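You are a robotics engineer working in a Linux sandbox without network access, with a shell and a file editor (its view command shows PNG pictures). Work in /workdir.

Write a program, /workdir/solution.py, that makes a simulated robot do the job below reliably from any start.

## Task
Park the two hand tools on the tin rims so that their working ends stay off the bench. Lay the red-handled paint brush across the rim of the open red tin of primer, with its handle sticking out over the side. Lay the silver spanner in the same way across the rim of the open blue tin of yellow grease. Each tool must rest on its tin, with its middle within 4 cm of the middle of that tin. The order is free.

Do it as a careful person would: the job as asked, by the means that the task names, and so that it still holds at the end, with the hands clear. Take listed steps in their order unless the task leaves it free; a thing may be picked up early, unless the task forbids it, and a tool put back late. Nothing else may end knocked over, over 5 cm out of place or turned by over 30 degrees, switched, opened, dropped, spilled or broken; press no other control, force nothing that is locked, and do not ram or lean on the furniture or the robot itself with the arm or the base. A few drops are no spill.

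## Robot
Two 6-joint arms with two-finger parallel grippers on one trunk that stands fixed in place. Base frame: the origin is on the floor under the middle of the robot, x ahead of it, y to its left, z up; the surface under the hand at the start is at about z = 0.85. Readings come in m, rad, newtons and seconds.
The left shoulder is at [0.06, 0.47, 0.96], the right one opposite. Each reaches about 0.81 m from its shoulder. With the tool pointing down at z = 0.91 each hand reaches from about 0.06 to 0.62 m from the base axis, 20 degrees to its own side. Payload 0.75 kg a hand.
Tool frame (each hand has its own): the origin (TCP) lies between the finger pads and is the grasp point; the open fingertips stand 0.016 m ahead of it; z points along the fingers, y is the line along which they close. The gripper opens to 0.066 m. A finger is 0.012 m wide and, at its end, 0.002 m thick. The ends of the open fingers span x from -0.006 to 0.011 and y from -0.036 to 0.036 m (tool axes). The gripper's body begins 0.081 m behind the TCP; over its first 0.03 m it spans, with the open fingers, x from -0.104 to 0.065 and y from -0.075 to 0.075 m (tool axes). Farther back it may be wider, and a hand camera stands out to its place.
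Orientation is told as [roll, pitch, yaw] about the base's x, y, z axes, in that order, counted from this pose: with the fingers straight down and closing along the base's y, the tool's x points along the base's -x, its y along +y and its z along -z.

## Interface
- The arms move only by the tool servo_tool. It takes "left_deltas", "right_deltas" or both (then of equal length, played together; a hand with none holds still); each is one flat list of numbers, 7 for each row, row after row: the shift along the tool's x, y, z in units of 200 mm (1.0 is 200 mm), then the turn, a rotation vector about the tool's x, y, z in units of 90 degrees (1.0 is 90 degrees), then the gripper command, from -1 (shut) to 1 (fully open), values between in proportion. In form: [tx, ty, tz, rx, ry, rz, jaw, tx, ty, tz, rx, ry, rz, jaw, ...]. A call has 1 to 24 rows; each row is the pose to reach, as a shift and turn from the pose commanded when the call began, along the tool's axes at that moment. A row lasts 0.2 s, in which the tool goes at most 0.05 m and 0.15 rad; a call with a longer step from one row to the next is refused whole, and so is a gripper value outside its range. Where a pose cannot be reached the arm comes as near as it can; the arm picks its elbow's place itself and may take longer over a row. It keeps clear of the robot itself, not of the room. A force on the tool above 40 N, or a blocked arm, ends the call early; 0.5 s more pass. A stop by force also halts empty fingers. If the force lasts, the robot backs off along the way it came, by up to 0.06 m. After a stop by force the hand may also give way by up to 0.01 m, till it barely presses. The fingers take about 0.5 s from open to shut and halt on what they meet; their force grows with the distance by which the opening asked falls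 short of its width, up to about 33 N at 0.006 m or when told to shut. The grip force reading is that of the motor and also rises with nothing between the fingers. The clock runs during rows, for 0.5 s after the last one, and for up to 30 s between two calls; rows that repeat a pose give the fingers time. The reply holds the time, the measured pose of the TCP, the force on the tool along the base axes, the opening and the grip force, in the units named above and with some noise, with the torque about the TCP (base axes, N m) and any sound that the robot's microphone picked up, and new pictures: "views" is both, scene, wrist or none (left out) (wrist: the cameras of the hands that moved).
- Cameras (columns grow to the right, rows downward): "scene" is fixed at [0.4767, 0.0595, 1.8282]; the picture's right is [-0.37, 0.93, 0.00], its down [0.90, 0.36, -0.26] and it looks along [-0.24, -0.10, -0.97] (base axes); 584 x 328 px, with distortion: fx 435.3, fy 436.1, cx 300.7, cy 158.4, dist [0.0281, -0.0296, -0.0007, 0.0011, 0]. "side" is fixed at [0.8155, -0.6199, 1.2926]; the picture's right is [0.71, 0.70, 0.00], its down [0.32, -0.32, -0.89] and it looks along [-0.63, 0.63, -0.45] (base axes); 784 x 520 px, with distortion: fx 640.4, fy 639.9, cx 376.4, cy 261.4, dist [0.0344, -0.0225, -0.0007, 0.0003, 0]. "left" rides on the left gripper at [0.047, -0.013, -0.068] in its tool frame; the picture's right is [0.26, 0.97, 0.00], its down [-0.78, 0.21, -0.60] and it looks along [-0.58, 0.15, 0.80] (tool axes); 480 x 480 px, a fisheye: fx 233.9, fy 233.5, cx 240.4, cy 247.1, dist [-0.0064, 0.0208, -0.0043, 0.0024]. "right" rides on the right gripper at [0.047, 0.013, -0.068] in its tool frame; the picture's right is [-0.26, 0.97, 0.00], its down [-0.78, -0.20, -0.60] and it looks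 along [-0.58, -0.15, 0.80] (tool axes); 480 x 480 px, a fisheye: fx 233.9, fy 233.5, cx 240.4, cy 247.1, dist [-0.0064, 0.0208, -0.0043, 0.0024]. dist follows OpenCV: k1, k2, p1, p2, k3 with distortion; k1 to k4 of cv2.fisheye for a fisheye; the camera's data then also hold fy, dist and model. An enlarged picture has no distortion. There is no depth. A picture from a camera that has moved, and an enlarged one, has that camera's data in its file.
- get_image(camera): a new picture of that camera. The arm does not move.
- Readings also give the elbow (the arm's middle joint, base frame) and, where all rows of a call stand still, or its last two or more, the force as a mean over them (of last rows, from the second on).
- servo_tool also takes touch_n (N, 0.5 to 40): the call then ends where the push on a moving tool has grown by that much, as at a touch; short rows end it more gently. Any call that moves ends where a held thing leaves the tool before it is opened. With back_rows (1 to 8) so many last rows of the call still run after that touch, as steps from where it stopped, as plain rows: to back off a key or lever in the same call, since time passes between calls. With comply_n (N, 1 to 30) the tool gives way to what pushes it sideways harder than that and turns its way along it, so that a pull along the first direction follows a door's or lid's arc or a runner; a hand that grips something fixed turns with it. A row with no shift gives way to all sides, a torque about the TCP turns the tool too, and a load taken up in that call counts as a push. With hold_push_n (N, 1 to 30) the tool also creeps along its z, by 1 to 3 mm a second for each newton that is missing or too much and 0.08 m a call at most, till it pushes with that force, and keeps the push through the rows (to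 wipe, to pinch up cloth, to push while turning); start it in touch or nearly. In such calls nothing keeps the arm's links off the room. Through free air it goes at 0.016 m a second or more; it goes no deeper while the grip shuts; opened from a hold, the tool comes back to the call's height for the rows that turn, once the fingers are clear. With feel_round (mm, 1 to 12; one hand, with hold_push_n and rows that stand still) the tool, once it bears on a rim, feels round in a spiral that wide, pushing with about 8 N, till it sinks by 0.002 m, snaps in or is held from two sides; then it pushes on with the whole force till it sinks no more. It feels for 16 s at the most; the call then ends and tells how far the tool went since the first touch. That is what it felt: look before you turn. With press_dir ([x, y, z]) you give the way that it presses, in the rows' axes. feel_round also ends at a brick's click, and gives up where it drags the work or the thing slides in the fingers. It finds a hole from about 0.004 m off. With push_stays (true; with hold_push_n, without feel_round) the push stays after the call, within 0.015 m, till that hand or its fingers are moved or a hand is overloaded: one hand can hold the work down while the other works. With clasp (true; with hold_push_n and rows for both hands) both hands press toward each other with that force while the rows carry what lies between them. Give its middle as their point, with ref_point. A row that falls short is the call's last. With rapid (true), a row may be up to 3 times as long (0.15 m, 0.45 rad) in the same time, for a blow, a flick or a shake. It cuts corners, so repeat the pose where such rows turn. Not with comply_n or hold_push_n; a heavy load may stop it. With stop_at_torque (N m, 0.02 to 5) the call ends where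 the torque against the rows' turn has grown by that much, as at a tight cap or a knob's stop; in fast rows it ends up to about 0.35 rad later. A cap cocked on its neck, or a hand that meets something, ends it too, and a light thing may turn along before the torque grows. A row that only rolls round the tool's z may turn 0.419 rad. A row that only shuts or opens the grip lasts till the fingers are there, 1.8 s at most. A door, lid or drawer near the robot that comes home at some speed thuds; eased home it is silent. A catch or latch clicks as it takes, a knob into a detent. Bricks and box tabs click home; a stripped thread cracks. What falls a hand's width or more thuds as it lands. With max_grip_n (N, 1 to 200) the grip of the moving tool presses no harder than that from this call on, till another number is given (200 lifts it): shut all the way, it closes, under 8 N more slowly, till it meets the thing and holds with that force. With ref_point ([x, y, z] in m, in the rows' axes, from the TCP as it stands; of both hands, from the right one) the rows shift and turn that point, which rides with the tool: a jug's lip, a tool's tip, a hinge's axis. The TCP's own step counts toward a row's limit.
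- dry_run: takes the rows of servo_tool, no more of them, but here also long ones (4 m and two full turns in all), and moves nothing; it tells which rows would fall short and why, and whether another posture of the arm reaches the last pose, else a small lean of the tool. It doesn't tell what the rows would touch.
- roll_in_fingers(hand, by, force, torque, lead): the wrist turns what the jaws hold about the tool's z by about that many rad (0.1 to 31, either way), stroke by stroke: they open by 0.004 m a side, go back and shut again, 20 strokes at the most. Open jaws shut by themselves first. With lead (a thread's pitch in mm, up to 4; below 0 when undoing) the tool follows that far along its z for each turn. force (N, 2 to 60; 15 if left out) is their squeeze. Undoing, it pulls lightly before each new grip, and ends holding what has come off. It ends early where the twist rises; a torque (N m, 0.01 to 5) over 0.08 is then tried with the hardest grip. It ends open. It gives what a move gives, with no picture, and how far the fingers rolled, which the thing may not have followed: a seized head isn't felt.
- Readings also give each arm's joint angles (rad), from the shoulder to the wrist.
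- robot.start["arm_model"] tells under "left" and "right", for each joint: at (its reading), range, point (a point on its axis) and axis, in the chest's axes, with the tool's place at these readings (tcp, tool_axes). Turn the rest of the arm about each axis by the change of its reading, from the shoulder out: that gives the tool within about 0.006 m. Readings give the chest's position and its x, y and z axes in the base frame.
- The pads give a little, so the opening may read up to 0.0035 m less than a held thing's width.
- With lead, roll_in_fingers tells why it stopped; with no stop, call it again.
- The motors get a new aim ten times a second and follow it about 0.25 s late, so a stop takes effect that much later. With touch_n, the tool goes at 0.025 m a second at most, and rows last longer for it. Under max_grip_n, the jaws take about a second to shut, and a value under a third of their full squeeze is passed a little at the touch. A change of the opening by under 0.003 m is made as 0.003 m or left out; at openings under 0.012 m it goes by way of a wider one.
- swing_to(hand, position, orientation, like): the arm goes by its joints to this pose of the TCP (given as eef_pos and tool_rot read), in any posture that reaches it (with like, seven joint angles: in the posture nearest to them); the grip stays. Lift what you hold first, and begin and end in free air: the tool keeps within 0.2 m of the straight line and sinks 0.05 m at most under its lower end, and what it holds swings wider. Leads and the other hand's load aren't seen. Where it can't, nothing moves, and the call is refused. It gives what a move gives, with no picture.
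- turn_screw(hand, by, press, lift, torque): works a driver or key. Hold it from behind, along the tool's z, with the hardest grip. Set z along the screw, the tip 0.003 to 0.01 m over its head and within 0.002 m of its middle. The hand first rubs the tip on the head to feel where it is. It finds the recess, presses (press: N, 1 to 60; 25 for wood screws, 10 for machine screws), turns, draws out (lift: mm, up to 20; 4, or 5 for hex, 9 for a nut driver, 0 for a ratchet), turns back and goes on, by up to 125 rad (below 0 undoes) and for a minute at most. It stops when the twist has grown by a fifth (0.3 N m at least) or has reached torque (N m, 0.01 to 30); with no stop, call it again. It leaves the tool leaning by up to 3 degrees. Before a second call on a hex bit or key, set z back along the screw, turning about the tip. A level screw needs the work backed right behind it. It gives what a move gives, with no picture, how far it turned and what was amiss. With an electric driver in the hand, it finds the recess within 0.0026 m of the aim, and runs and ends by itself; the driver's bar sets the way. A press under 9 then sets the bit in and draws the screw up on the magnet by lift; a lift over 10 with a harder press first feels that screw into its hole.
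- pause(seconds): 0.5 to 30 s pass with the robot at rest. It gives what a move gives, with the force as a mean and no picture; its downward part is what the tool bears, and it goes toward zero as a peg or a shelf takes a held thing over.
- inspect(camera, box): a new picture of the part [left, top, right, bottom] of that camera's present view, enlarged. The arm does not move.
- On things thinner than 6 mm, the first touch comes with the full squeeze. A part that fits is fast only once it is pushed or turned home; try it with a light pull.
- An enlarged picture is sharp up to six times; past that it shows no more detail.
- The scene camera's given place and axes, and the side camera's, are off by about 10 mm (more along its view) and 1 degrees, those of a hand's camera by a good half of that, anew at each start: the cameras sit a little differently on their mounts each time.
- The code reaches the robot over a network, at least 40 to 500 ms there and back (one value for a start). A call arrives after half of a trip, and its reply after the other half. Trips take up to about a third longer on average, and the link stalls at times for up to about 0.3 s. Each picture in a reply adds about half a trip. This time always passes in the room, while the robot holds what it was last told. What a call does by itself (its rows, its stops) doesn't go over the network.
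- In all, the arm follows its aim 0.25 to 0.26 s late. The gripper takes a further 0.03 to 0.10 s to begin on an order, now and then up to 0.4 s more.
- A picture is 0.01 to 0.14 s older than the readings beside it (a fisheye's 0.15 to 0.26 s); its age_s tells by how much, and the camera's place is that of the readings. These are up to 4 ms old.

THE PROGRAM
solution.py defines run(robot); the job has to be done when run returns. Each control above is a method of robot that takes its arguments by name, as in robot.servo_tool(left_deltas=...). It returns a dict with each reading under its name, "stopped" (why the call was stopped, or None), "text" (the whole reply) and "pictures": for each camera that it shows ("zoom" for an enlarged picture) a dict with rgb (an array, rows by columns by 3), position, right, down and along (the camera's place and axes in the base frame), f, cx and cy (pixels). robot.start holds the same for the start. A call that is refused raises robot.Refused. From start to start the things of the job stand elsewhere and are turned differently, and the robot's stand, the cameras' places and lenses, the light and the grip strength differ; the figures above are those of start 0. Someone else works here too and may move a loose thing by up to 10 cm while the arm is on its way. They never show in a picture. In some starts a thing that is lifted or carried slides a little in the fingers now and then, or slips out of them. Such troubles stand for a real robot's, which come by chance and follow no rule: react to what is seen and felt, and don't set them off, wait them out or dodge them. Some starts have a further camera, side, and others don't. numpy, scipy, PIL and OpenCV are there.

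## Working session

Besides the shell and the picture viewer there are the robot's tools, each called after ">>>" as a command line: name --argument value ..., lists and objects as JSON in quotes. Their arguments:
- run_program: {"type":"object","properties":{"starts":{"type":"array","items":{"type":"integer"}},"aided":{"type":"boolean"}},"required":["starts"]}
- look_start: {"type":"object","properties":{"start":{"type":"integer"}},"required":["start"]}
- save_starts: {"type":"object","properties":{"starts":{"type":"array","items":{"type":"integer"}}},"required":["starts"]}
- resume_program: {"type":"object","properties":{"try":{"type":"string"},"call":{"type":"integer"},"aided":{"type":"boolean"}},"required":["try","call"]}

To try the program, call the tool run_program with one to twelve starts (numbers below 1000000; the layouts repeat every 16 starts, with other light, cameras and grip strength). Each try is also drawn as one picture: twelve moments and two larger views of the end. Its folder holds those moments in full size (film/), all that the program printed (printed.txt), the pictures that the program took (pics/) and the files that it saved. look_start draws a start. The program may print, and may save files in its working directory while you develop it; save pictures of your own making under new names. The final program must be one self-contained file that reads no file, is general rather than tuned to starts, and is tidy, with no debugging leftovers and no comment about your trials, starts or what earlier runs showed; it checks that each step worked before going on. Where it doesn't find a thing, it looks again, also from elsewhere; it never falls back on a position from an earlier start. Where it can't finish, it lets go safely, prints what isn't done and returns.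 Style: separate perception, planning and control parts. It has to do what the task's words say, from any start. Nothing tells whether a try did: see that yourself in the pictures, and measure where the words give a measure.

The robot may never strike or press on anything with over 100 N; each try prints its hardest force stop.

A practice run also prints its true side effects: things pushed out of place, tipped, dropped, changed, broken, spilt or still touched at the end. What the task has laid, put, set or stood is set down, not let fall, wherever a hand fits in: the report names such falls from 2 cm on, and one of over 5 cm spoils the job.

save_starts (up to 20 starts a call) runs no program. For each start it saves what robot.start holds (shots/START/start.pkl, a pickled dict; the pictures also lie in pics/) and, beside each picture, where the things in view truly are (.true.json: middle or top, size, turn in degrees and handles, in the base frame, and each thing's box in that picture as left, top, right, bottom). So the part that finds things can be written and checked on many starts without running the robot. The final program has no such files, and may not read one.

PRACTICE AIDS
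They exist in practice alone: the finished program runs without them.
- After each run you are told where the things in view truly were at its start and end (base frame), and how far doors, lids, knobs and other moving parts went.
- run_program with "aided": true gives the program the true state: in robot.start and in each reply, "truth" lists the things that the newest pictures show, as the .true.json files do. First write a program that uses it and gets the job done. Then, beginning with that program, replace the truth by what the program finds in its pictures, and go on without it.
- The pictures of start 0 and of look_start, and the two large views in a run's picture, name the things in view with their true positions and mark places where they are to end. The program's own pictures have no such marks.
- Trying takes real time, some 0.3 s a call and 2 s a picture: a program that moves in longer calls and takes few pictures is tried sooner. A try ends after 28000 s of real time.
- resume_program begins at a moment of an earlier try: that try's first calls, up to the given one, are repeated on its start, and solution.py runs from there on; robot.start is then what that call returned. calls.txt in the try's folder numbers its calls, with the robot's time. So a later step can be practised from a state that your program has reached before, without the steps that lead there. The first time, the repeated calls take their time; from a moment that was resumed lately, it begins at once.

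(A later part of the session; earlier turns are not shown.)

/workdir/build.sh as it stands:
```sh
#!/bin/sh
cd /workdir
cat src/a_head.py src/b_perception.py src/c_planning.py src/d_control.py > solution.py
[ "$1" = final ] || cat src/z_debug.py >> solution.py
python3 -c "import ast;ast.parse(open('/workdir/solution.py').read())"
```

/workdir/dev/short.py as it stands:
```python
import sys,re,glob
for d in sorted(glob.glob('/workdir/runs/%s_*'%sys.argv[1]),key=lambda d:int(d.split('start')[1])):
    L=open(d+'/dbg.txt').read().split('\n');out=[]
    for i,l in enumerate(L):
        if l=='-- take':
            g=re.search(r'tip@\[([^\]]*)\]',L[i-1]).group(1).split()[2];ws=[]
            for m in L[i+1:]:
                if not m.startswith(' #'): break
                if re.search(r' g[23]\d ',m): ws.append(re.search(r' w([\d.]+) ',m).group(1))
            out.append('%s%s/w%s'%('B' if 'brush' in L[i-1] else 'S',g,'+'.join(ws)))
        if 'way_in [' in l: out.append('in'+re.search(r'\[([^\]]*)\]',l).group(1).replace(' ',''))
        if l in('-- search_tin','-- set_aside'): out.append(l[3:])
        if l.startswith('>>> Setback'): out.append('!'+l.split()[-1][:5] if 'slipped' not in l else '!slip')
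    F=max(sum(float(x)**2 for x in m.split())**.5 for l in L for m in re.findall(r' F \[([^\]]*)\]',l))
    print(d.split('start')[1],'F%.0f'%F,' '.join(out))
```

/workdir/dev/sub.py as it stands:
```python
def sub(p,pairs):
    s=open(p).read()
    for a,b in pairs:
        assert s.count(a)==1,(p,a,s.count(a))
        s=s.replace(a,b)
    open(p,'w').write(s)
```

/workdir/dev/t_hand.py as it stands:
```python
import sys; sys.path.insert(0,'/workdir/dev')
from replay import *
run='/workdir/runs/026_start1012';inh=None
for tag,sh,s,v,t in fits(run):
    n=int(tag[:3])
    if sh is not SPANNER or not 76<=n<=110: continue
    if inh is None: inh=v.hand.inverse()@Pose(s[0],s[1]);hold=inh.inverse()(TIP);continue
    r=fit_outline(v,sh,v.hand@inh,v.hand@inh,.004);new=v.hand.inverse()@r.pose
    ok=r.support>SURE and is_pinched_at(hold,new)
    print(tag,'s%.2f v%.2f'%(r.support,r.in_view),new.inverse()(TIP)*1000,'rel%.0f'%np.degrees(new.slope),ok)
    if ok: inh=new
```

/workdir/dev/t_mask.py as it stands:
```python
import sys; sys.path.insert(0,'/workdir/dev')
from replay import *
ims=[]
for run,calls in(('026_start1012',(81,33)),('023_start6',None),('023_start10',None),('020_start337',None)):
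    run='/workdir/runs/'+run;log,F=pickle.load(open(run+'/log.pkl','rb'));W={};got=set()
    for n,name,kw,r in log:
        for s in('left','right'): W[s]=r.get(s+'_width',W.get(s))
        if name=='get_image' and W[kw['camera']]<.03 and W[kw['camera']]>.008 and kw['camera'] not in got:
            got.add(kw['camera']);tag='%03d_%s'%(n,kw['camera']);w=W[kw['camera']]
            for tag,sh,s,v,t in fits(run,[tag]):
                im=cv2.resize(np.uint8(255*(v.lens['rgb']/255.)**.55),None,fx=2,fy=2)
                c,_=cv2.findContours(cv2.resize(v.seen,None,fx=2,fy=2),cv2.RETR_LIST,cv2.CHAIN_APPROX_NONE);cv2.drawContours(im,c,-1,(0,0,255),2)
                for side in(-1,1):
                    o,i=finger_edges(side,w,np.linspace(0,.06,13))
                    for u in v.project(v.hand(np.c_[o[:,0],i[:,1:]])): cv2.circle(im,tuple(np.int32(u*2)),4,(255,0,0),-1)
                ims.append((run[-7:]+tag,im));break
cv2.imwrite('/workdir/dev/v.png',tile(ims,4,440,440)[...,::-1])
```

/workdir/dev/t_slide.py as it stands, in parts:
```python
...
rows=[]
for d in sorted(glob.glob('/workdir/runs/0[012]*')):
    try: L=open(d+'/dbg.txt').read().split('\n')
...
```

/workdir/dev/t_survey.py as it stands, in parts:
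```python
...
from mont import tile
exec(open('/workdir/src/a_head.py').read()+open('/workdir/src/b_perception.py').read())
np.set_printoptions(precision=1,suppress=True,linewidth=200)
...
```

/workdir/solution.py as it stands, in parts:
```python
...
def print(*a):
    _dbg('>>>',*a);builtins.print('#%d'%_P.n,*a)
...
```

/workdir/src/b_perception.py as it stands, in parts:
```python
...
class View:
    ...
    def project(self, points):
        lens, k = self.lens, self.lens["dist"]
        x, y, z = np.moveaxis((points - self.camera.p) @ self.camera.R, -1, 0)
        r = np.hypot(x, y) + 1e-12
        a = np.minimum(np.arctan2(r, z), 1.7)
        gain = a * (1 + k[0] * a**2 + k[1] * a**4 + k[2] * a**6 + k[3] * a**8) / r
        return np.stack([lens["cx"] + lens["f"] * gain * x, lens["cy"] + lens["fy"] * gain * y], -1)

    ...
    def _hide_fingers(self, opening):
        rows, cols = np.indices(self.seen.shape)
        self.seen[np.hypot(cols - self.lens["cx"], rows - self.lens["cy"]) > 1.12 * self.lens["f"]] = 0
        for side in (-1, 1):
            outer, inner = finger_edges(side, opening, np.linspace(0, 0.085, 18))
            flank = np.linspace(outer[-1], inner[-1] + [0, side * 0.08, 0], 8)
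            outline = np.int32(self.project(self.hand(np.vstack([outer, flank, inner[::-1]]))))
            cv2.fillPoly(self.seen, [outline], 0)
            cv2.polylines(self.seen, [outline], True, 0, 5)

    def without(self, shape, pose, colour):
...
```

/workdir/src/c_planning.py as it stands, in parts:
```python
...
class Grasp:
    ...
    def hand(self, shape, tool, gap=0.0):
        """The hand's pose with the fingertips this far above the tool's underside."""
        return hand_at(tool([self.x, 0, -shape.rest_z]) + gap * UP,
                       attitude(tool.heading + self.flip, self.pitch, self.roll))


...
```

View /workdir/dev/v.png

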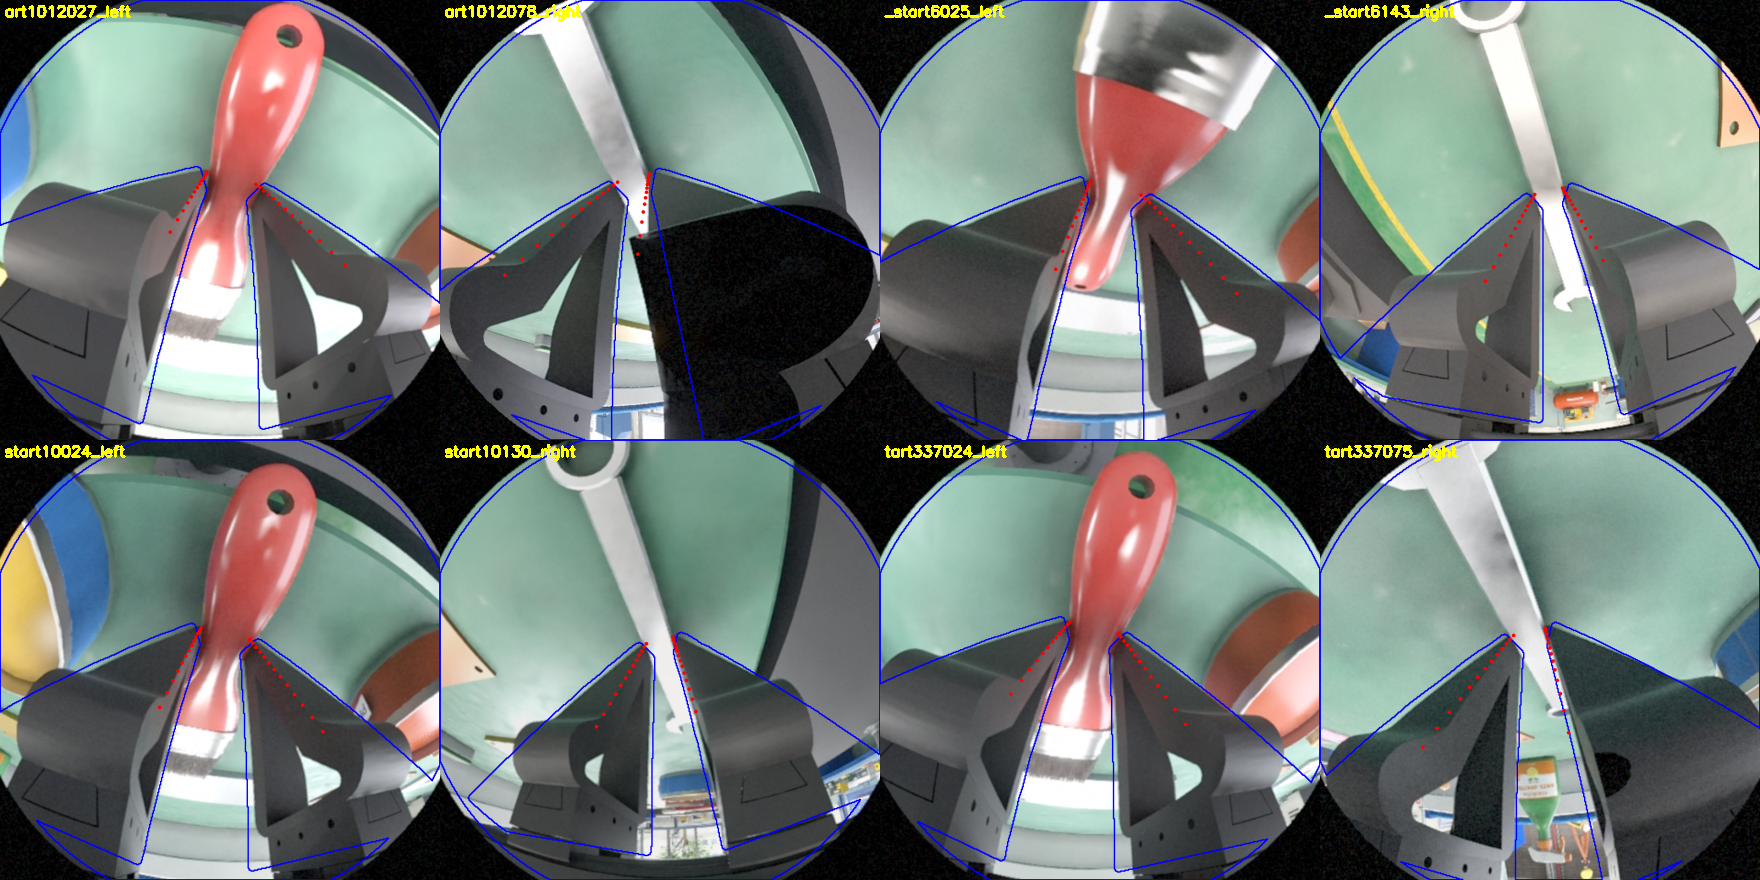

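```bash
cd /workdir && python3 - <<'E'
import sys; sys.path.insert(0,'/workdir/dev')
from sub import sub
sub('/workdir/src/b_perception.py',[
('''            outline = np.int32(self.project(self.hand(np.vstack([outer, flank, inner[::-1]]))))
            cv2.fillPoly(self.seen, [outline], 0)
            cv2.polylines(self.seen, [outline], True, 0, 5)
''','''            for edge in (inner, np.c_[outer[:, 0], inner[:, 1:]]):      # either edge of the pad may stand out
                outline = np.int32(self.project(self.hand(np.vstack([outer, flank, inner[-1:], edge[::-1]]))))
                cv2.fillPoly(self.seen, [outline], 0)
                cv2.polylines(self.seen, [outline], True, 0, 5)
''')])
E
./build.sh && python3 dev/t_hand.py && python3 dev/t_mask.py
```

```text
078_right s0.98 v0.27 [ 2.5 -0.4 -2.8] rel-13 True
081_right s1.00 v0.26 [ 2.6 -0.6 -2.9] rel-13 True
084_right s0.96 v0.27 [ 2.6 -0.5 -2.2] rel-13 True
086_right s0.94 v0.26 [ 2.2 -0.5 -2.1] rel-13 True
088_right s0.91 v0.26 [ 2.2 -0.5 -2.3] rel-13 True
090_right s0.85 v0.27 [ 2.2 -0.4 -2.4] rel-12 True
093_right s0.96 v0.27 [ 2.3 -1.1 -2.3] rel-13 True
110_right s1.00 v0.25 [ 2.  -0.8 -3.1] rel-14 True
```

View /workdir/dev/v.png

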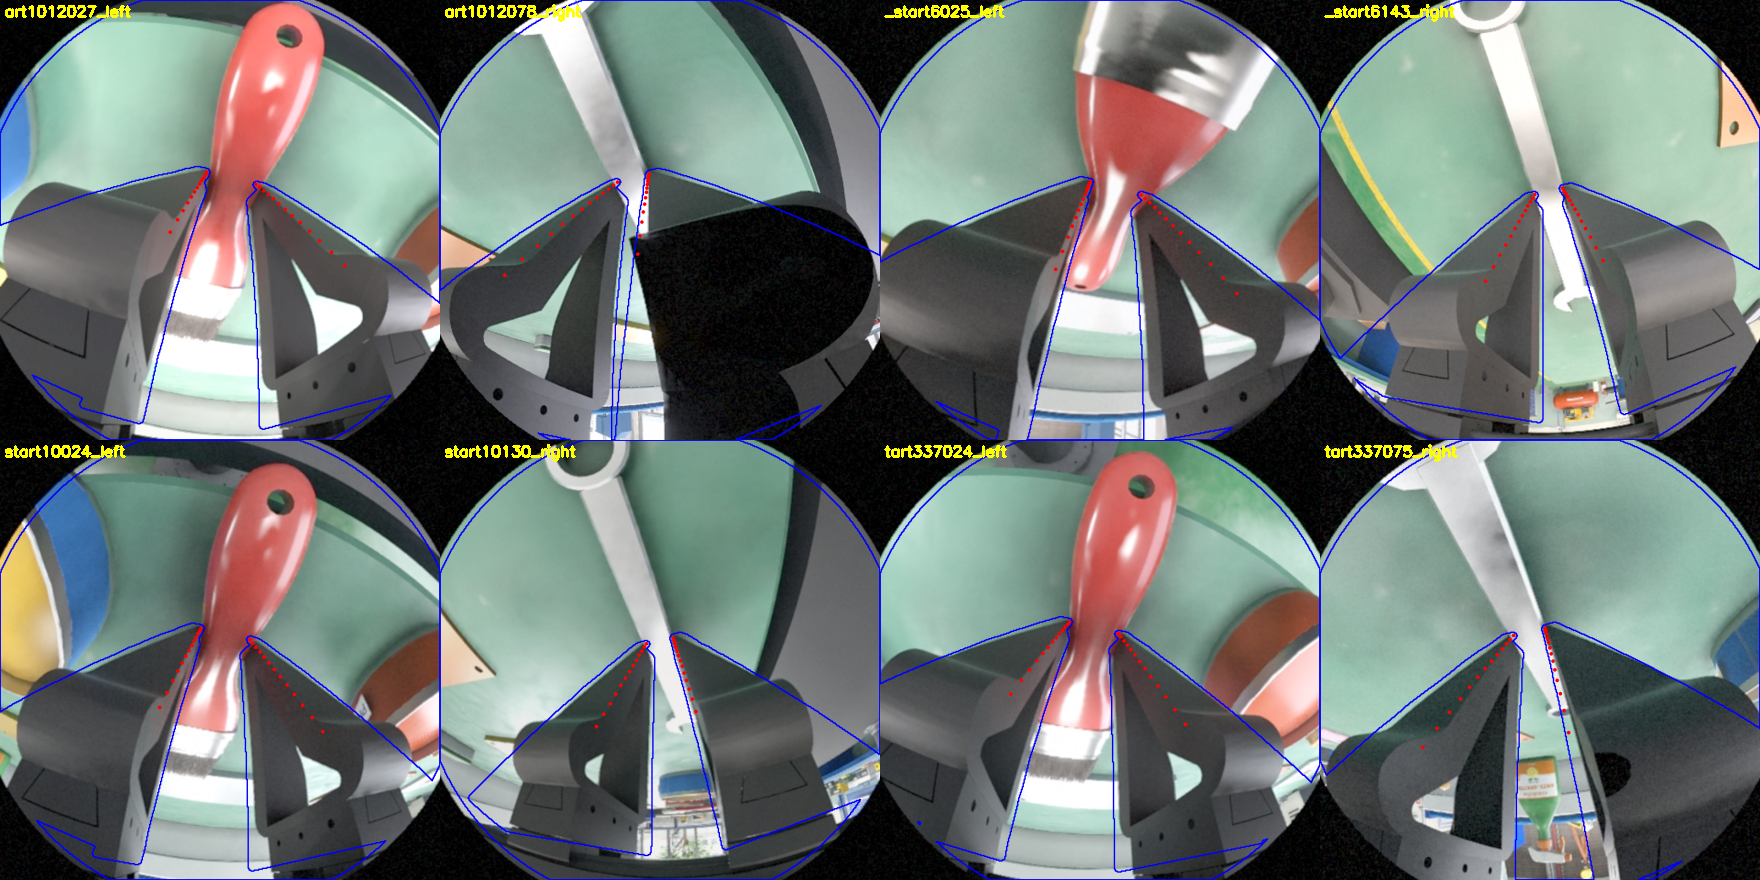

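>>> run_program --starts '[1012,2000,2001,2002,2003,2005,2006,2007,2008,2009,2012,2015]' --aided true

```text
start 1012: the program ran to its end; ended at 178 s after 119 calls; force stops 0; side effects: none; picture: runs/027_start1012/film.png
truly, at the start (base frame, m): paint brush middle [0.303, 0.176, 0.858], turned 0.0 degrees; open primer tin middle [0.259, 0.344, 0.87], turned -99.0 degrees; seventeen millimetre spanner middle [0.268, -0.208, 0.854], turned -121.0 degrees; open grease tin middle [0.252, 0.013, 0.87], turned 27.0 degrees; bronze slide plate middle [0.475, -0.044, 0.854], turned -92.0 degrees; bare stop plate middle [0.475, 0.216, 0.854], turned -88.0 degrees; spatter shield middle [0.435, -0.32, 0.851], turned -87.0 degrees; sanding block middle [0.295, 0.496, 0.865], turned -98.0 degrees; grease pad middle [0.69, -0.08, 0.866]; oversprayed earth plate middle [0.475, 0.496, 0.852], turned -94.0 degrees
truly, at the end (base frame, m): paint brush middle [0.267, 0.353, 0.898], turned 18.0 degrees; open primer tin middle [0.259, 0.344, 0.87], turned -99.0 degrees; seventeen millimetre spanner middle [0.249, 0.012, 0.892], turned -101.0 degrees; open grease tin middle [0.252, 0.013, 0.87], turned 27.0 degrees; sanding block middle [0.295, 0.496, 0.865], turned -98.0 degrees; spatter shield middle [0.435, -0.32, 0.851], turned -87.0 degrees; job card middle [0.375, -0.58, 0.851], turned -86.0 degrees; oversprayed earth plate middle [0.475, 0.496, 0.852], turned -94.0 degrees; wire brush middle [0.295, 0.72, 0.87], turned -86.0 degrees; bare stop plate middle [0.475, 0.216, 0.854], turned -88.0 degrees; job card middle [0.375, -0.75, 0.851], turned -93.0 degrees
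truly, parts that move: screws drawer slides from 0 (shut) to 464 (open) mm: 0 at the start, 0 to 0 on the way, 0 at the end
#12 Setback: the paint brush has moved.
#119 The paint brush rests across the primer tin.
#119 The spanner rests across the grease tin.

start 2000: the program ran to its end; ended at 208 s after 136 calls; force stops 0; side effects: none; picture: runs/027_start2000/film.png
truly, at the start (base frame, m): paint brush middle [0.403, 0.089, 0.858], turned 0.0 degrees; open primer tin middle [0.384, 0.25, 0.87], turned 62.0 degrees; seventeen millimetre spanner middle [0.389, -0.269, 0.854], turned -137.0 degrees; open grease tin middle [0.355, -0.046, 0.87], turned 121.0 degrees; sanding block middle [0.395, 0.409, 0.865], turned -98.0 degrees; bare stop plate middle [0.575, 0.129, 0.854], turned -88.0 degrees; bronze slide plate middle [0.575, -0.131, 0.854], turned -92.0 degrees; oversprayed earth plate middle [0.575, 0.409, 0.852], turned -94.0 degrees; spatter shield middle [0.535, -0.32, 0.851], turned -87.0 degrees
truly, at the end (base frame, m): paint brush middle [0.396, 0.252, 0.898], turned 12.0 degrees; open primer tin middle [0.384, 0.25, 0.87], turned 62.0 degrees; seventeen millimetre spanner middle [0.354, -0.046, 0.892], turned -111.0 degrees; open grease tin middle [0.355, -0.046, 0.87], turned 121.0 degrees; sanding block middle [0.395, 0.409, 0.865], turned -98.0 degrees; job card middle [0.475, -0.58, 0.851], turned -86.0 degrees; spatter shield middle [0.535, -0.32, 0.851], turned -87.0 degrees; wire brush middle [0.395, 0.72, 0.87], turned -86.0 degrees; oversprayed earth plate middle [0.575, 0.409, 0.852], turned -94.0 degrees
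truly, parts that move: screws drawer slides from 0 (shut) to 464 (open) mm: 0 at the start, 0 to 0 on the way, 0 at the end
#12 Setback: the paint brush has moved.
#136 The paint brush rests across the primer tin.
#136 The spanner rests across the grease tin.

start 2001: the program ran to its end; ended at 196 s after 124 calls; force stops 0; side effects: none; picture: runs/027_start2001/film.png
truly, at the start (base frame, m): paint brush middle [0.353, 0.24, 0.858], turned 0.0 degrees; open primer tin middle [0.306, 0.358, 0.87], turned 120.0 degrees; seventeen millimetre spanner middle [0.342, -0.121, 0.854], turned 176.0 degrees; open grease tin middle [0.387, 0.041, 0.87], turned 26.0 degrees; bronze slide plate middle [0.525, 0.02, 0.854], turned -92.0 degrees; bare stop plate middle [0.525, 0.28, 0.854], turned -88.0 degrees; sanding block middle [0.345, 0.56, 0.865], turned -98.0 degrees; spatter shield middle [0.485, -0.27, 0.851], turned -87.0 degrees; oversprayed earth plate middle [0.525, 0.56, 0.852], turned -94.0 degrees
truly, at the end (base frame, m): paint brush middle [0.315, 0.361, 0.898], turned 17.0 degrees; open primer tin middle [0.306, 0.358, 0.87], turned 120.0 degrees; seventeen millimetre spanner middle [0.384, 0.04, 0.892], turned -128.0 degrees; open grease tin middle [0.387, 0.041, 0.87], turned 26.0 degrees; sanding block middle [0.345, 0.56, 0.865], turned -98.0 degrees; job card middle [0.425, -0.53, 0.851], turned -86.0 degrees; spatter shield middle [0.485, -0.27, 0.851], turned -87.0 degrees; oversprayed earth plate middle [0.525, 0.56, 0.852], turned -94.0 degrees; bare stop plate middle [0.525, 0.28, 0.854], turned -88.0 degrees; wire brush middle [0.345, 0.77, 0.87], turned -86.0 degrees; job card middle [0.425, -0.7, 0.851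], turned -93.0 degrees
#12 Setback: the paint brush has moved.
#124 The paint brush rests across the primer tin.
#124 The spanner rests across the grease tin.

start 2002: the program ran to its end; ended at 263 s after 179 calls; force stops 0; side effects: none; picture: runs/027_start2002/film.png
truly, at the start (base frame, m): paint brush middle [0.403, 0.057, 0.858], turned 0.0 degrees; open primer tin middle [0.423, 0.195, 0.87], turned -76.0 degrees; seventeen millimetre spanner middle [0.368, -0.278, 0.854], turned -30.0 degrees; open grease tin middle [0.384, -0.057, 0.87], turned 90.0 degrees; bronze slide plate middle [0.575, -0.163, 0.854], turned -92.0 degrees; bare stop plate middle [0.575, 0.097, 0.854], turned -88.0 degrees; sanding block middle [0.395, 0.377, 0.865], turned -98.0 degrees; spatter shield middle [0.535, -0.37, 0.851], turned -87.0 degrees
truly, at the end (base frame, m): paint brush middle [0.432, 0.199, 0.898], turned 16.0 degrees; open primer tin middle [0.423, 0.195, 0.87], turned -76.0 degrees; seventeen millimetre spanner middle [0.383, -0.058, 0.892], turned 1.0 degrees; open grease tin middle [0.384, -0.057, 0.87], turned 90.0 degrees; sanding block middle [0.395, 0.377, 0.865], turned -98.0 degrees; wire brush middle [0.395, 0.67, 0.87], turned -86.0 degrees; spatter shield middle [0.535, -0.37, 0.851], turned -87.0 degrees; oversprayed earth plate middle [0.575, 0.377, 0.852], turned -94.0 degrees; job card middle [0.475, -0.63, 0.851], turned -86.0 degrees; rusty foot plate middle [0.575, 0.637, 0.854], turned -87.0 degrees
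#25 Setback: the paint brush slipped out of the fingers.
#57 Setback: the paint brush slipped out of the fingers.
#179 The paint brush rests across the primer tin.
#179 The spanner rests across the grease tin.

start 2003: the program ran to its end; ended at 152 s after 119 calls; force stops 0; side effects: none; picture: runs/027_start2003/film.png
truly, at the start (base frame, m): paint brush middle [0.325, 0.101, 0.858], turned -33.0 degrees; open primer tin middle [0.323, 0.273, 0.87], turned 90.0 degrees; seventeen millimetre spanner middle [0.32, -0.392, 0.854], turned 112.0 degrees; open grease tin middle [0.316, -0.168, 0.87], turned 18.0 degrees; bronze slide plate middle [0.525, -0.127, 0.854], turned -92.0 degrees; spatter shield middle [0.485, -0.32, 0.851], turned -87.0 degrees; bare stop plate middle [0.525, 0.133, 0.854], turned -88.0 degrees; sanding block middle [0.345, 0.413, 0.865], turned -98.0 degrees; grease pad middle [0.74, -0.08, 0.866]; job card middle [0.425, -0.58, 0.851], turned -86.0 degrees; oversprayed earth plate middle [0.525, 0.413, 0.852], turned -94.0 degrees; anti-spatter spray trigger middle [0.785, -0.284, 1.075], turned to -0.0 degrees (shut 0.0, open 20.0); anti-spatter spray middle [0.785, -0.32, 0.985], turned -90.0 degrees
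truly, at the end (base frame, m): paint brush middle [0.335, 0.275, 0.898], turned -16.0 degrees; open primer tin middle [0.323, 0.273, 0.87], turned 90.0 degrees; seventeen millimetre spanner middle [0.315, -0.165, 0.892], turned 144.0 degrees; open grease tin middle [0.316, -0.168, 0.87], turned 18.0 degrees; sanding block middle [0.345, 0.413, 0.865], turned -98.0 degrees; job card middle [0.425, -0.58, 0.851], turned -86.0 degrees; spatter shield middle [0.485, -0.32, 0.851], turned -87.0 degrees; oversprayed earth plate middle [0.525, 0.413, 0.852], turned -94.0 degrees; wire brush middle [0.345, 0.72, 0.87], turned -86.0 degrees; rusty foot plate middle [0.525, 0.673, 0.854], turned -87.0 degrees; job card middle [0.425, -0.75, 0.851], turned -93.0 degrees; bare stop plate middle [0.525, 0.133, 0.854], turned -88.0 degrees
truly, parts that move: anti-spatter spray trigger turns from 0 (shut) to 20 (open) degrees: -0 at the start, -0 to -0 on the way, -0 at the end; screws drawer slides from 0 (shut) to 464 (open) mm: 0 at the start, 0 to 0 on the way, 0 at the end; bolts drawer slides from 0 (shut) to 464 (open) mm: 0 at the start, 0 to 0 on the way, 0 at the end
#119 The paint brush rests across the primer tin.
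#119 The spanner rests across the grease tin.

start 2005: the program ran to its end; ended at 199 s after 147 calls; force stops 0; side effects: none; picture: runs/027_start2005/film.png
truly, at the start (base frame, m): paint brush middle [0.353, 0.091, 0.858], turned 0.0 degrees; open primer tin middle [0.374, 0.211, 0.87], turned 157.0 degrees; seventeen millimetre spanner middle [0.336, -0.353, 0.854], turned -80.0 degrees; open grease tin middle [0.311, -0.06, 0.87], turned -66.0 degrees; bronze slide plate middle [0.525, -0.129, 0.854], turned -92.0 degrees; spatter shield middle [0.485, -0.32, 0.851], turned -87.0 degrees; bare stop plate middle [0.525, 0.131, 0.854], turned -88.0 degrees; sanding block middle [0.345, 0.411, 0.865], turned -98.0 degrees
truly, at the end (base frame, m): paint brush middle [0.388, 0.213, 0.898], turned 19.0 degrees; open primer tin middle [0.374, 0.211, 0.87], turned 157.0 degrees; seventeen millimetre spanner middle [0.31, -0.056, 0.892], turned -47.0 degrees; open grease tin middle [0.311, -0.06, 0.87], turned -66.0 degrees; sanding block middle [0.345, 0.411, 0.865], turned -98.0 degrees; job card middle [0.425, -0.58, 0.851], turned -86.0 degrees; spatter shield middle [0.485, -0.32, 0.851], turned -87.0 degrees; oversprayed earth plate middle [0.525, 0.411, 0.852], turned -94.0 degrees; wire brush middle [0.345, 0.72, 0.87], turned -86.0 degrees; rusty foot plate middle [0.525, 0.671, 0.854], turned -87.0 degrees; job card middle [0.425, -0.75, 0.851], turned -93.0 degrees
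truly, parts that move: screws drawer slides from 0 (shut) to 464 (open) mm: 0 at the start, 0 to 0 on the way, 0 at the end
#25 Setback: the paint brush slipped out of the fingers.
#147 The paint brush rests across the primer tin.
#147 The spanner rests across the grease tin.

start 2006: the program ran to its end; ended at 176 s after 123 calls; force stops 0; side effects: none; picture: runs/027_start2006/film.png
truly, at the start (base frame, m): paint brush middle [0.387, 0.045, 0.858], turned -175.0 degrees; open primer tin middle [0.371, 0.199, 0.87], turned -125.0 degrees; seventeen millimetre spanner middle [0.393, -0.465, 0.854], turned -89.0 degrees; open grease tin middle [0.362, -0.117, 0.87], turned 46.0 degrees; bronze slide plate middle [0.575, -0.187, 0.854], turned -92.0 degrees; spatter shield middle [0.535, -0.37, 0.851], turned -87.0 degrees; bare stop plate middle [0.575, 0.073, 0.854], turned -88.0 degrees; sanding block middle [0.395, 0.353, 0.865], turned -98.0 degrees
truly, at the end (base frame, m): paint brush middle [0.362, 0.199, 0.898], turned -164.0 degrees; open primer tin middle [0.371, 0.199, 0.87], turned -125.0 degrees; seventeen millimetre spanner middle [0.359, -0.115, 0.892], turned -41.0 degrees; open grease tin middle [0.362, -0.117, 0.87], turned 46.0 degrees; sanding block middle [0.395, 0.353, 0.865], turned -98.0 degrees; wire brush middle [0.395, 0.67, 0.87], turned -86.0 degrees; spatter shield middle [0.535, -0.37, 0.851], turned -87.0 degrees; job card middle [0.475, -0.63, 0.851], turned -86.0 degrees; oversprayed earth plate middle [0.575, 0.353, 0.852], turned -94.0 degrees; rusty foot plate middle [0.575, 0.613, 0.854], turned -87.0 degrees; bronze slide plate middle [0.575, -0.187, 0.854], turned -92.0 degrees
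truly, parts that move: screws drawer slides from 0 (shut) to 464 (open) mm: 0 at the start, 0 to 0 on the way, 0 at the end; bolts drawer slides from 0 (shut) to 464 (open) mm: 0 at the start, 0 to 0 on the way, 0 at the end
#123 The paint brush rests across the primer tin.
#123 The spanner rests across the grease tin.

start 2007: the program ran to its end; ended at 151 s after 112 calls; force stops 0; side effects: none; picture: runs/027_start2007/film.png
truly, at the start (base frame, m): paint brush middle [0.339, 0.189, 0.858], turned 2.0 degrees; open primer tin middle [0.309, 0.302, 0.87], turned -170.0 degrees; seventeen millimetre spanner middle [0.427, -0.219, 0.854], turned 1.0 degrees; open grease tin middle [0.295, 0.051, 0.87], turned 3.0 degrees; bare stop plate middle [0.56, 0.18, 0.854], turned -88.0 degrees; sanding block middle [0.38, 0.46, 0.865], turned -98.0 degrees; bronze slide plate middle [0.56, -0.08, 0.854], turned -92.0 degrees; oversprayed earth plate middle [0.56, 0.46, 0.852], turned -94.0 degrees; spatter shield middle [0.485, -0.32, 0.851], turned -87.0 degrees
truly, at the end (base frame, m): paint brush middle [0.319, 0.307, 0.898], turned 7.0 degrees; open primer tin middle [0.309, 0.302, 0.87], turned -170.0 degrees; seventeen millimetre spanner middle [0.295, 0.054, 0.892], turned 49.0 degrees; open grease tin middle [0.295, 0.051, 0.87], turned 3.0 degrees; sanding block middle [0.38, 0.46, 0.865], turned -98.0 degrees; job card middle [0.425, -0.58, 0.851], turned -86.0 degrees; spatter shield middle [0.485, -0.321, 0.851], turned -87.0 degrees; wire brush middle [0.345, 0.72, 0.87], turned -86.0 degrees; oversprayed earth plate middle [0.56, 0.46, 0.852], turned -94.0 degrees; job card middle [0.425, -0.75, 0.851], turned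 -93.0 degrees; bare stop plate middle [0.56, 0.18, 0.854], turned -88.0 degrees
truly, parts that move: anti-spatter spray trigger turns from 0 (shut) to 20 (open) degrees: -0 at the start, -0 to -0 on the way, -0 at the end; screws drawer slides from 0 (shut) to 464 (open) mm: 0 at the start, 0 to 0 on the way, 0 at the end; bolts drawer slides from 0 (shut) to 464 (open) mm: 0 at the start, 0 to 0 on the way, 0 at the end
#112 The paint brush rests across the primer tin.
#112 The spanner rests across the grease tin.

start 2008: the program ran to its end; ended at 183 s after 127 calls; force stops 0; side effects: none; picture: runs/027_start2008/film.png
truly, at the start (base frame, m): paint brush middle [0.338, 0.178, 0.858], turned -141.0 degrees; open primer tin middle [0.362, 0.342, 0.87], turned 9.0 degrees; seventeen millimetre spanner middle [0.342, -0.273, 0.854], turned -106.0 degrees; open grease tin middle [0.308, -0.07, 0.87], turned -15.0 degrees; bronze slide plate middle [0.525, -0.063, 0.854], turned -92.0 degrees; spatter shield middle [0.485, -0.27, 0.851], turned -87.0 degrees; bare stop plate middle [0.525, 0.197, 0.854], turned -88.0 degrees; sanding block middle [0.345, 0.477, 0.865], turned -98.0 degrees; grease pad middle [0.74, -0.03, 0.866]; oversprayed earth plate middle [0.525, 0.477, 0.852], turned -94.0 degrees
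truly, at the end (base frame, m): paint brush middle [0.363, 0.33, 0.898], turned -106.0 degrees; open primer tin middle [0.362, 0.342, 0.87], turned 9.0 degrees; seventeen millimetre spanner middle [0.306, -0.072, 0.892], turned -89.0 degrees; open grease tin middle [0.308, -0.07, 0.87], turned -15.0 degrees; sanding block middle [0.345, 0.477, 0.865], turned -98.0 degrees; job card middle [0.425, -0.53, 0.851], turned -86.0 degrees; oversprayed earth plate middle [0.525, 0.477, 0.852], turned -94.0 degrees; spatter shield middle [0.485, -0.27, 0.851], turned -87.0 degrees; wire brush middle [0.345, 0.77, 0.87], turned -86.0 degrees; job card middle [0.425, -0.7, 0.851], turned -93.0 degrees; bare stop plate middle [0.525, 0.197, 0.854], turned -88.0 degrees
truly, parts that move: screws drawer slides from 0 (shut) to 464 (open) mm: 0 at the start, 0 to 0 on the way, 0 at the end
#12 Setback: the paint brush has moved.
#127 The paint brush rests across the primer tin.
#127 The spanner rests across the grease tin.

start 2009: the program ran to its end; ended at 153 s after 116 calls; force stops 0; side effects: none; picture: runs/027_start2009/film.png
truly, at the start (base frame, m): paint brush middle [0.353, 0.189, 0.858], turned 0.0 degrees; open primer tin middle [0.374, 0.306, 0.87], turned -9.0 degrees; seventeen millimetre spanner middle [0.347, -0.324, 0.854], turned 64.0 degrees; open grease tin middle [0.349, 0.024, 0.87], turned 168.0 degrees; bronze slide plate middle [0.525, -0.031, 0.854], turned -92.0 degrees; bare stop plate middle [0.525, 0.229, 0.854], turned -88.0 degrees; spatter shield middle [0.485, -0.32, 0.851], turned -87.0 degrees; sanding block middle [0.345, 0.509, 0.865], turned -98.0 degrees; grease pad middle [0.74, -0.08, 0.866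]
truly, at the end (base frame, m): paint brush middle [0.383, 0.308, 0.898], turned 13.0 degrees; open primer tin middle [0.374, 0.306, 0.87], turned -9.0 degrees; seventeen millimetre spanner middle [0.349, 0.022, 0.892], turned 58.0 degrees; open grease tin middle [0.349, 0.024, 0.87], turned 168.0 degrees; sanding block middle [0.345, 0.509, 0.865], turned -98.0 degrees; job card middle [0.425, -0.58, 0.851], turned -86.0 degrees; spatter shield middle [0.485, -0.32, 0.851], turned -87.0 degrees; oversprayed earth plate middle [0.525, 0.509, 0.852], turned -94.0 degrees; wire brush middle [0.345, 0.72, 0.87], turned -86.0 degrees; bare stop plate middle [0.525, 0.229, 0.854], turned -88.0 degrees; job card middle [0.425, -0.75, 0.851], turned -93.0 degrees
truly, parts that move: screws drawer slides from 0 (shut) to 464 (open) mm: 0 at the start, 0 to 0 on the way, 0 at the end; anti-spatter spray trigger turns from 0 (shut) to 20 (open) degrees: -0 at the start, -0 to -0 on the way, -0 at the end
#116 The paint brush rests across the primer tin.
#116 The spanner rests across the grease tin.

start 2012: the program ran to its end; ended at 177 s after 129 calls; force stops 0; side effects: none; picture: runs/027_start2012/film.png
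truly, at the start (base frame, m): paint brush middle [0.272, 0.078, 0.858], turned 90.0 degrees; open primer tin middle [0.322, 0.266, 0.87], turned -81.0 degrees; seventeen millimetre spanner middle [0.281, -0.213, 0.854], turned -89.0 degrees; open grease tin middle [0.392, -0.068, 0.87], turned 14.0 degrees; bronze slide plate middle [0.525, -0.137, 0.854], turned -92.0 degrees; spatter shield middle [0.485, -0.32, 0.851], turned -87.0 degrees; bare stop plate middle [0.525, 0.123, 0.854], turned -88.0 degrees; sanding block middle [0.345, 0.403, 0.865], turned -98.0 degrees; grease pad middle [0.74, -0.08, 0.866]; oversprayed earth plate middle [0.525, 0.403, 0.852], turned -94.0 degrees
truly, at the end (base frame, m): paint brush middle [0.32, 0.272, 0.898], turned 111.0 degrees; open primer tin middle [0.322, 0.266, 0.87], turned -81.0 degrees; seventeen millimetre spanner middle [0.392, -0.066, 0.892], turned -82.0 degrees; open grease tin middle [0.392, -0.068, 0.87], turned 14.0 degrees; sanding block middle [0.345, 0.403, 0.865], turned -98.0 degrees; job card middle [0.425, -0.58, 0.851], turned -86.0 degrees; spatter shield middle [0.485, -0.32, 0.851], turned -87.0 degrees; oversprayed earth plate middle [0.525, 0.403, 0.852], turned -94.0 degrees; wire brush middle [0.345, 0.72, 0.87], turned -86.0 degrees; rusty foot plate middle [0.525, 0.663, 0.854], turned -87.0 degrees; job card middle [0.425, -0.75, 0.851], turned -93.0 degrees; bronze slide plate middle [0.525, -0.137, 0.854], turned -92.0 degrees
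truly, parts that move: screws drawer slides from 0 (shut) to 464 (open) mm: 0 at the start, 0 to 0 on the way, 0 at the end; anti-spatter spray trigger turns from 0 (shut) to 20 (open) degrees: -0 at the start, -0 to -0 on the way, -0 at the end
#129 The paint brush rests across the primer tin.
#129 The spanner rests across the grease tin.

start 2015: the program ran to its end; ended at 331 s after 226 calls; force stops 0; side effects: none; picture: runs/027_start2015/film.png
truly, at the start (base frame, m): paint brush middle [0.353, 0.244, 0.858], turned 0.0 degrees; open primer tin middle [0.369, 0.356, 0.87], turned -90.0 degrees; seventeen millimetre spanner middle [0.317, -0.122, 0.854], turned 68.0 degrees; open grease tin middle [0.318, 0.116, 0.87], turned -92.0 degrees; bronze slide plate middle [0.525, 0.024, 0.854], turned -92.0 degrees; sanding block middle [0.345, 0.564, 0.865], turned -98.0 degrees; oversprayed earth plate middle [0.525, 0.564, 0.852], turned -94.0 degrees; bare stop plate middle [0.525, 0.284, 0.854], turned -88.0 degrees; spatter shield middle [0.485, -0.27, 0.851], turned -87.0 degrees; wire brush middle [0.345, 0.77, 0.87], turned -86.0 degrees
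truly, at the end (base frame, m): paint brush middle [0.388, 0.364, 0.898], turned 22.0 degrees; open primer tin middle [0.369, 0.356, 0.87], turned -90.0 degrees; seventeen millimetre spanner middle [0.318, 0.117, 0.892], turned 70.0 degrees; open grease tin middle [0.318, 0.116, 0.87], turned -92.0 degrees; sanding block middle [0.345, 0.564, 0.865], turned -98.0 degrees; job card middle [0.425, -0.53, 0.851], turned -86.0 degrees; spatter shield middle [0.485, -0.27, 0.851], turned -87.0 degrees; bare stop plate middle [0.525, 0.284, 0.854], turned -88.0 degrees; oversprayed earth plate middle [0.525, 0.564, 0.852], turned -94.0 degrees; wire brush middle [0.345, 0.77, 0.87], turned -86.0 degrees; job card middle [0.425, -0.7, 0.851], turned -93.0 degrees
#12 Setback: the paint brush has moved.
#40 Setback: the paint brush slipped out of the fingers.
#69 Setback: the paint brush slipped out of the fingers.
#102 Setback: the paint brush slipped out of the fingers.
#226 The paint brush rests across the primer tin.
#226 The spanner rests across the grease tin.
```

```bash
cd /workdir && python3 dev/short.py 027; for s in 1012 2000 2001 2008 2015; do echo == $s; grep -B8 "has moved" runs/027_start$s/dbg.txt | grep "brush:" | sed 's/ sl.*|/ |/' | tail -2; done; sed -i "s#runs/0\[012\]\*#runs/027*#" dev/t_slide.py; python3 dev/t_slide.py | cut -c1-150 | grep -v "^   "; grep -c "fol .*\(brush\|spanner\): none" runs/027*/dbg.txt | tr '\n' ' '
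```

```text
1012 F27 !moved B2.1/w21.6 S0.4/w13.3
2000 F26 !moved B1.6/w21.8 S1.3/w13.4
2001 F30 !moved B2.3/w21.6 S2.8/w13.2
2002 F27 B2.3/w22.0 !slip B2.4/w21.3 !slip B1.6/w22.0 S2./w13.3
2003 F21 B2./w21.7 S0.5/w13.3
2005 F22 B0.7/w21.8 !slip B1.5/w21.4 S0.7/w13.4
2006 F30 B2.5/w21.7 S0.5/w13.3
2007 F25 B0.1/w22.2 S2.4/w13.5
2008 F23 !moved B2.1/w21.6 S0.3/w13.2
2009 F26 B2.7/w22.1 S2.2/w13.3
2012 F28 B2.4/w21.3 in27.-20.0. S0.5/w13.3 in40.0.0.
2015 F27 !moved B1.5/w21.6 !slip B3.4/w21.2 !slip B2.7/w21.6 in15.0.0. !slip B3./w24.8 S2.5/w13.2
== 1012
   010_left fol t brush: p [304 195 858] h2 | true [303 176 858] y0 t0 
   012_left fol t brush: p [298 221 859] h6 | true [297 206 858] y4 t0 1.7s
== 2000
   010_left fol t brush: p [400  82 863] h-2 | true [403  89 858] y0 t0 
   012_left fol t brush: p [390  43 862] h-3 | true [395  47 858] y-1 t0 
== 2001
   010_left fol t brush: p [345 240 861] h3 | true [353 240 858] y0 t0 
   012_left fol t brush: p [339 270 860] h7 | true [347 270 858] y4 t0 1.8s
== 2008
   010_left fol t brush: p [334 169 864] h-136 | true [338 178 858] y-141 t0 
   012_left fol t brush: p [364 110 868] h-126 | true [366  92 858] y-131 t0 
== 2015
   010_left fol t brush: p [354 242 862] h-1 | true [353 244 858] y0 t0 
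   012_left fol t brush: p [344 213 861] h-2 | true [346 215 858] y-1 t0 
brush 18 along pct [0.5 2.  2.3 2.6] z [0.5 1.2 1.9 2.4] rel [1.  3.6 5.  5. ] none 0
spanner 12 along pct [0.8 1.7 5.2 6.9] z [0.6 1.4 2.6 3.1] rel [1.   2.   2.67 3.  ] none 0
runs/027_start1012/dbg.txt:0 runs/027_start2000/dbg.txt:0 runs/027_start2001/dbg.txt:0 runs/027_start2002/dbg.txt:0 runs/027_start2003/dbg.txt:0 runs/027_start2005/dbg.txt:0 runs/027_start2006/dbg.txt:0 runs/027_start2007/dbg.txt:0 runs/027_start2008/dbg.txt:0 runs/027_start2009/dbg.txt:0 runs/027_start2012/dbg.txt:0 runs/027_start2015/dbg.txt:0 
```

```bash
cd /workdir && ./build.sh final && awk 'length>120{print FILENAME": "FNR}' solution.py; python3 - <<'E'
import ast,re
src=open('/workdir/solution.py').read();t=ast.parse(src)
names=[n.name for n in ast.walk(t) if isinstance(n,(ast.FunctionDef,ast.ClassDef))]
names+=[x.id for n in t.body if isinstance(n,ast.Assign) for tg in n.targets for x in ast.walk(tg) if isinstance(x,ast.Name)]
names+=[n.attr for n in ast.walk(t) if isinstance(n,ast.Attribute) and isinstance(n.ctx,ast.Store)]
print([n for n in set(names) if len(re.findall(r'\b'+n+r'\b',src))<2 and not n.startswith('__')])
print(len(src.split('\n')),'lines;',[l for l in src.split('\n') if re.search(r'open\(|pickle|truth|debug|TODO|\brun \d|start \d',l)])
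E
rm -rf src_v5; cp -r src src_v5; cp solution.py solution_v5.py; md5sum solution.py
```

```text
[]
1184 lines; []
9ab7f8eea49b0305f29feb134022fcb2  solution.py
```

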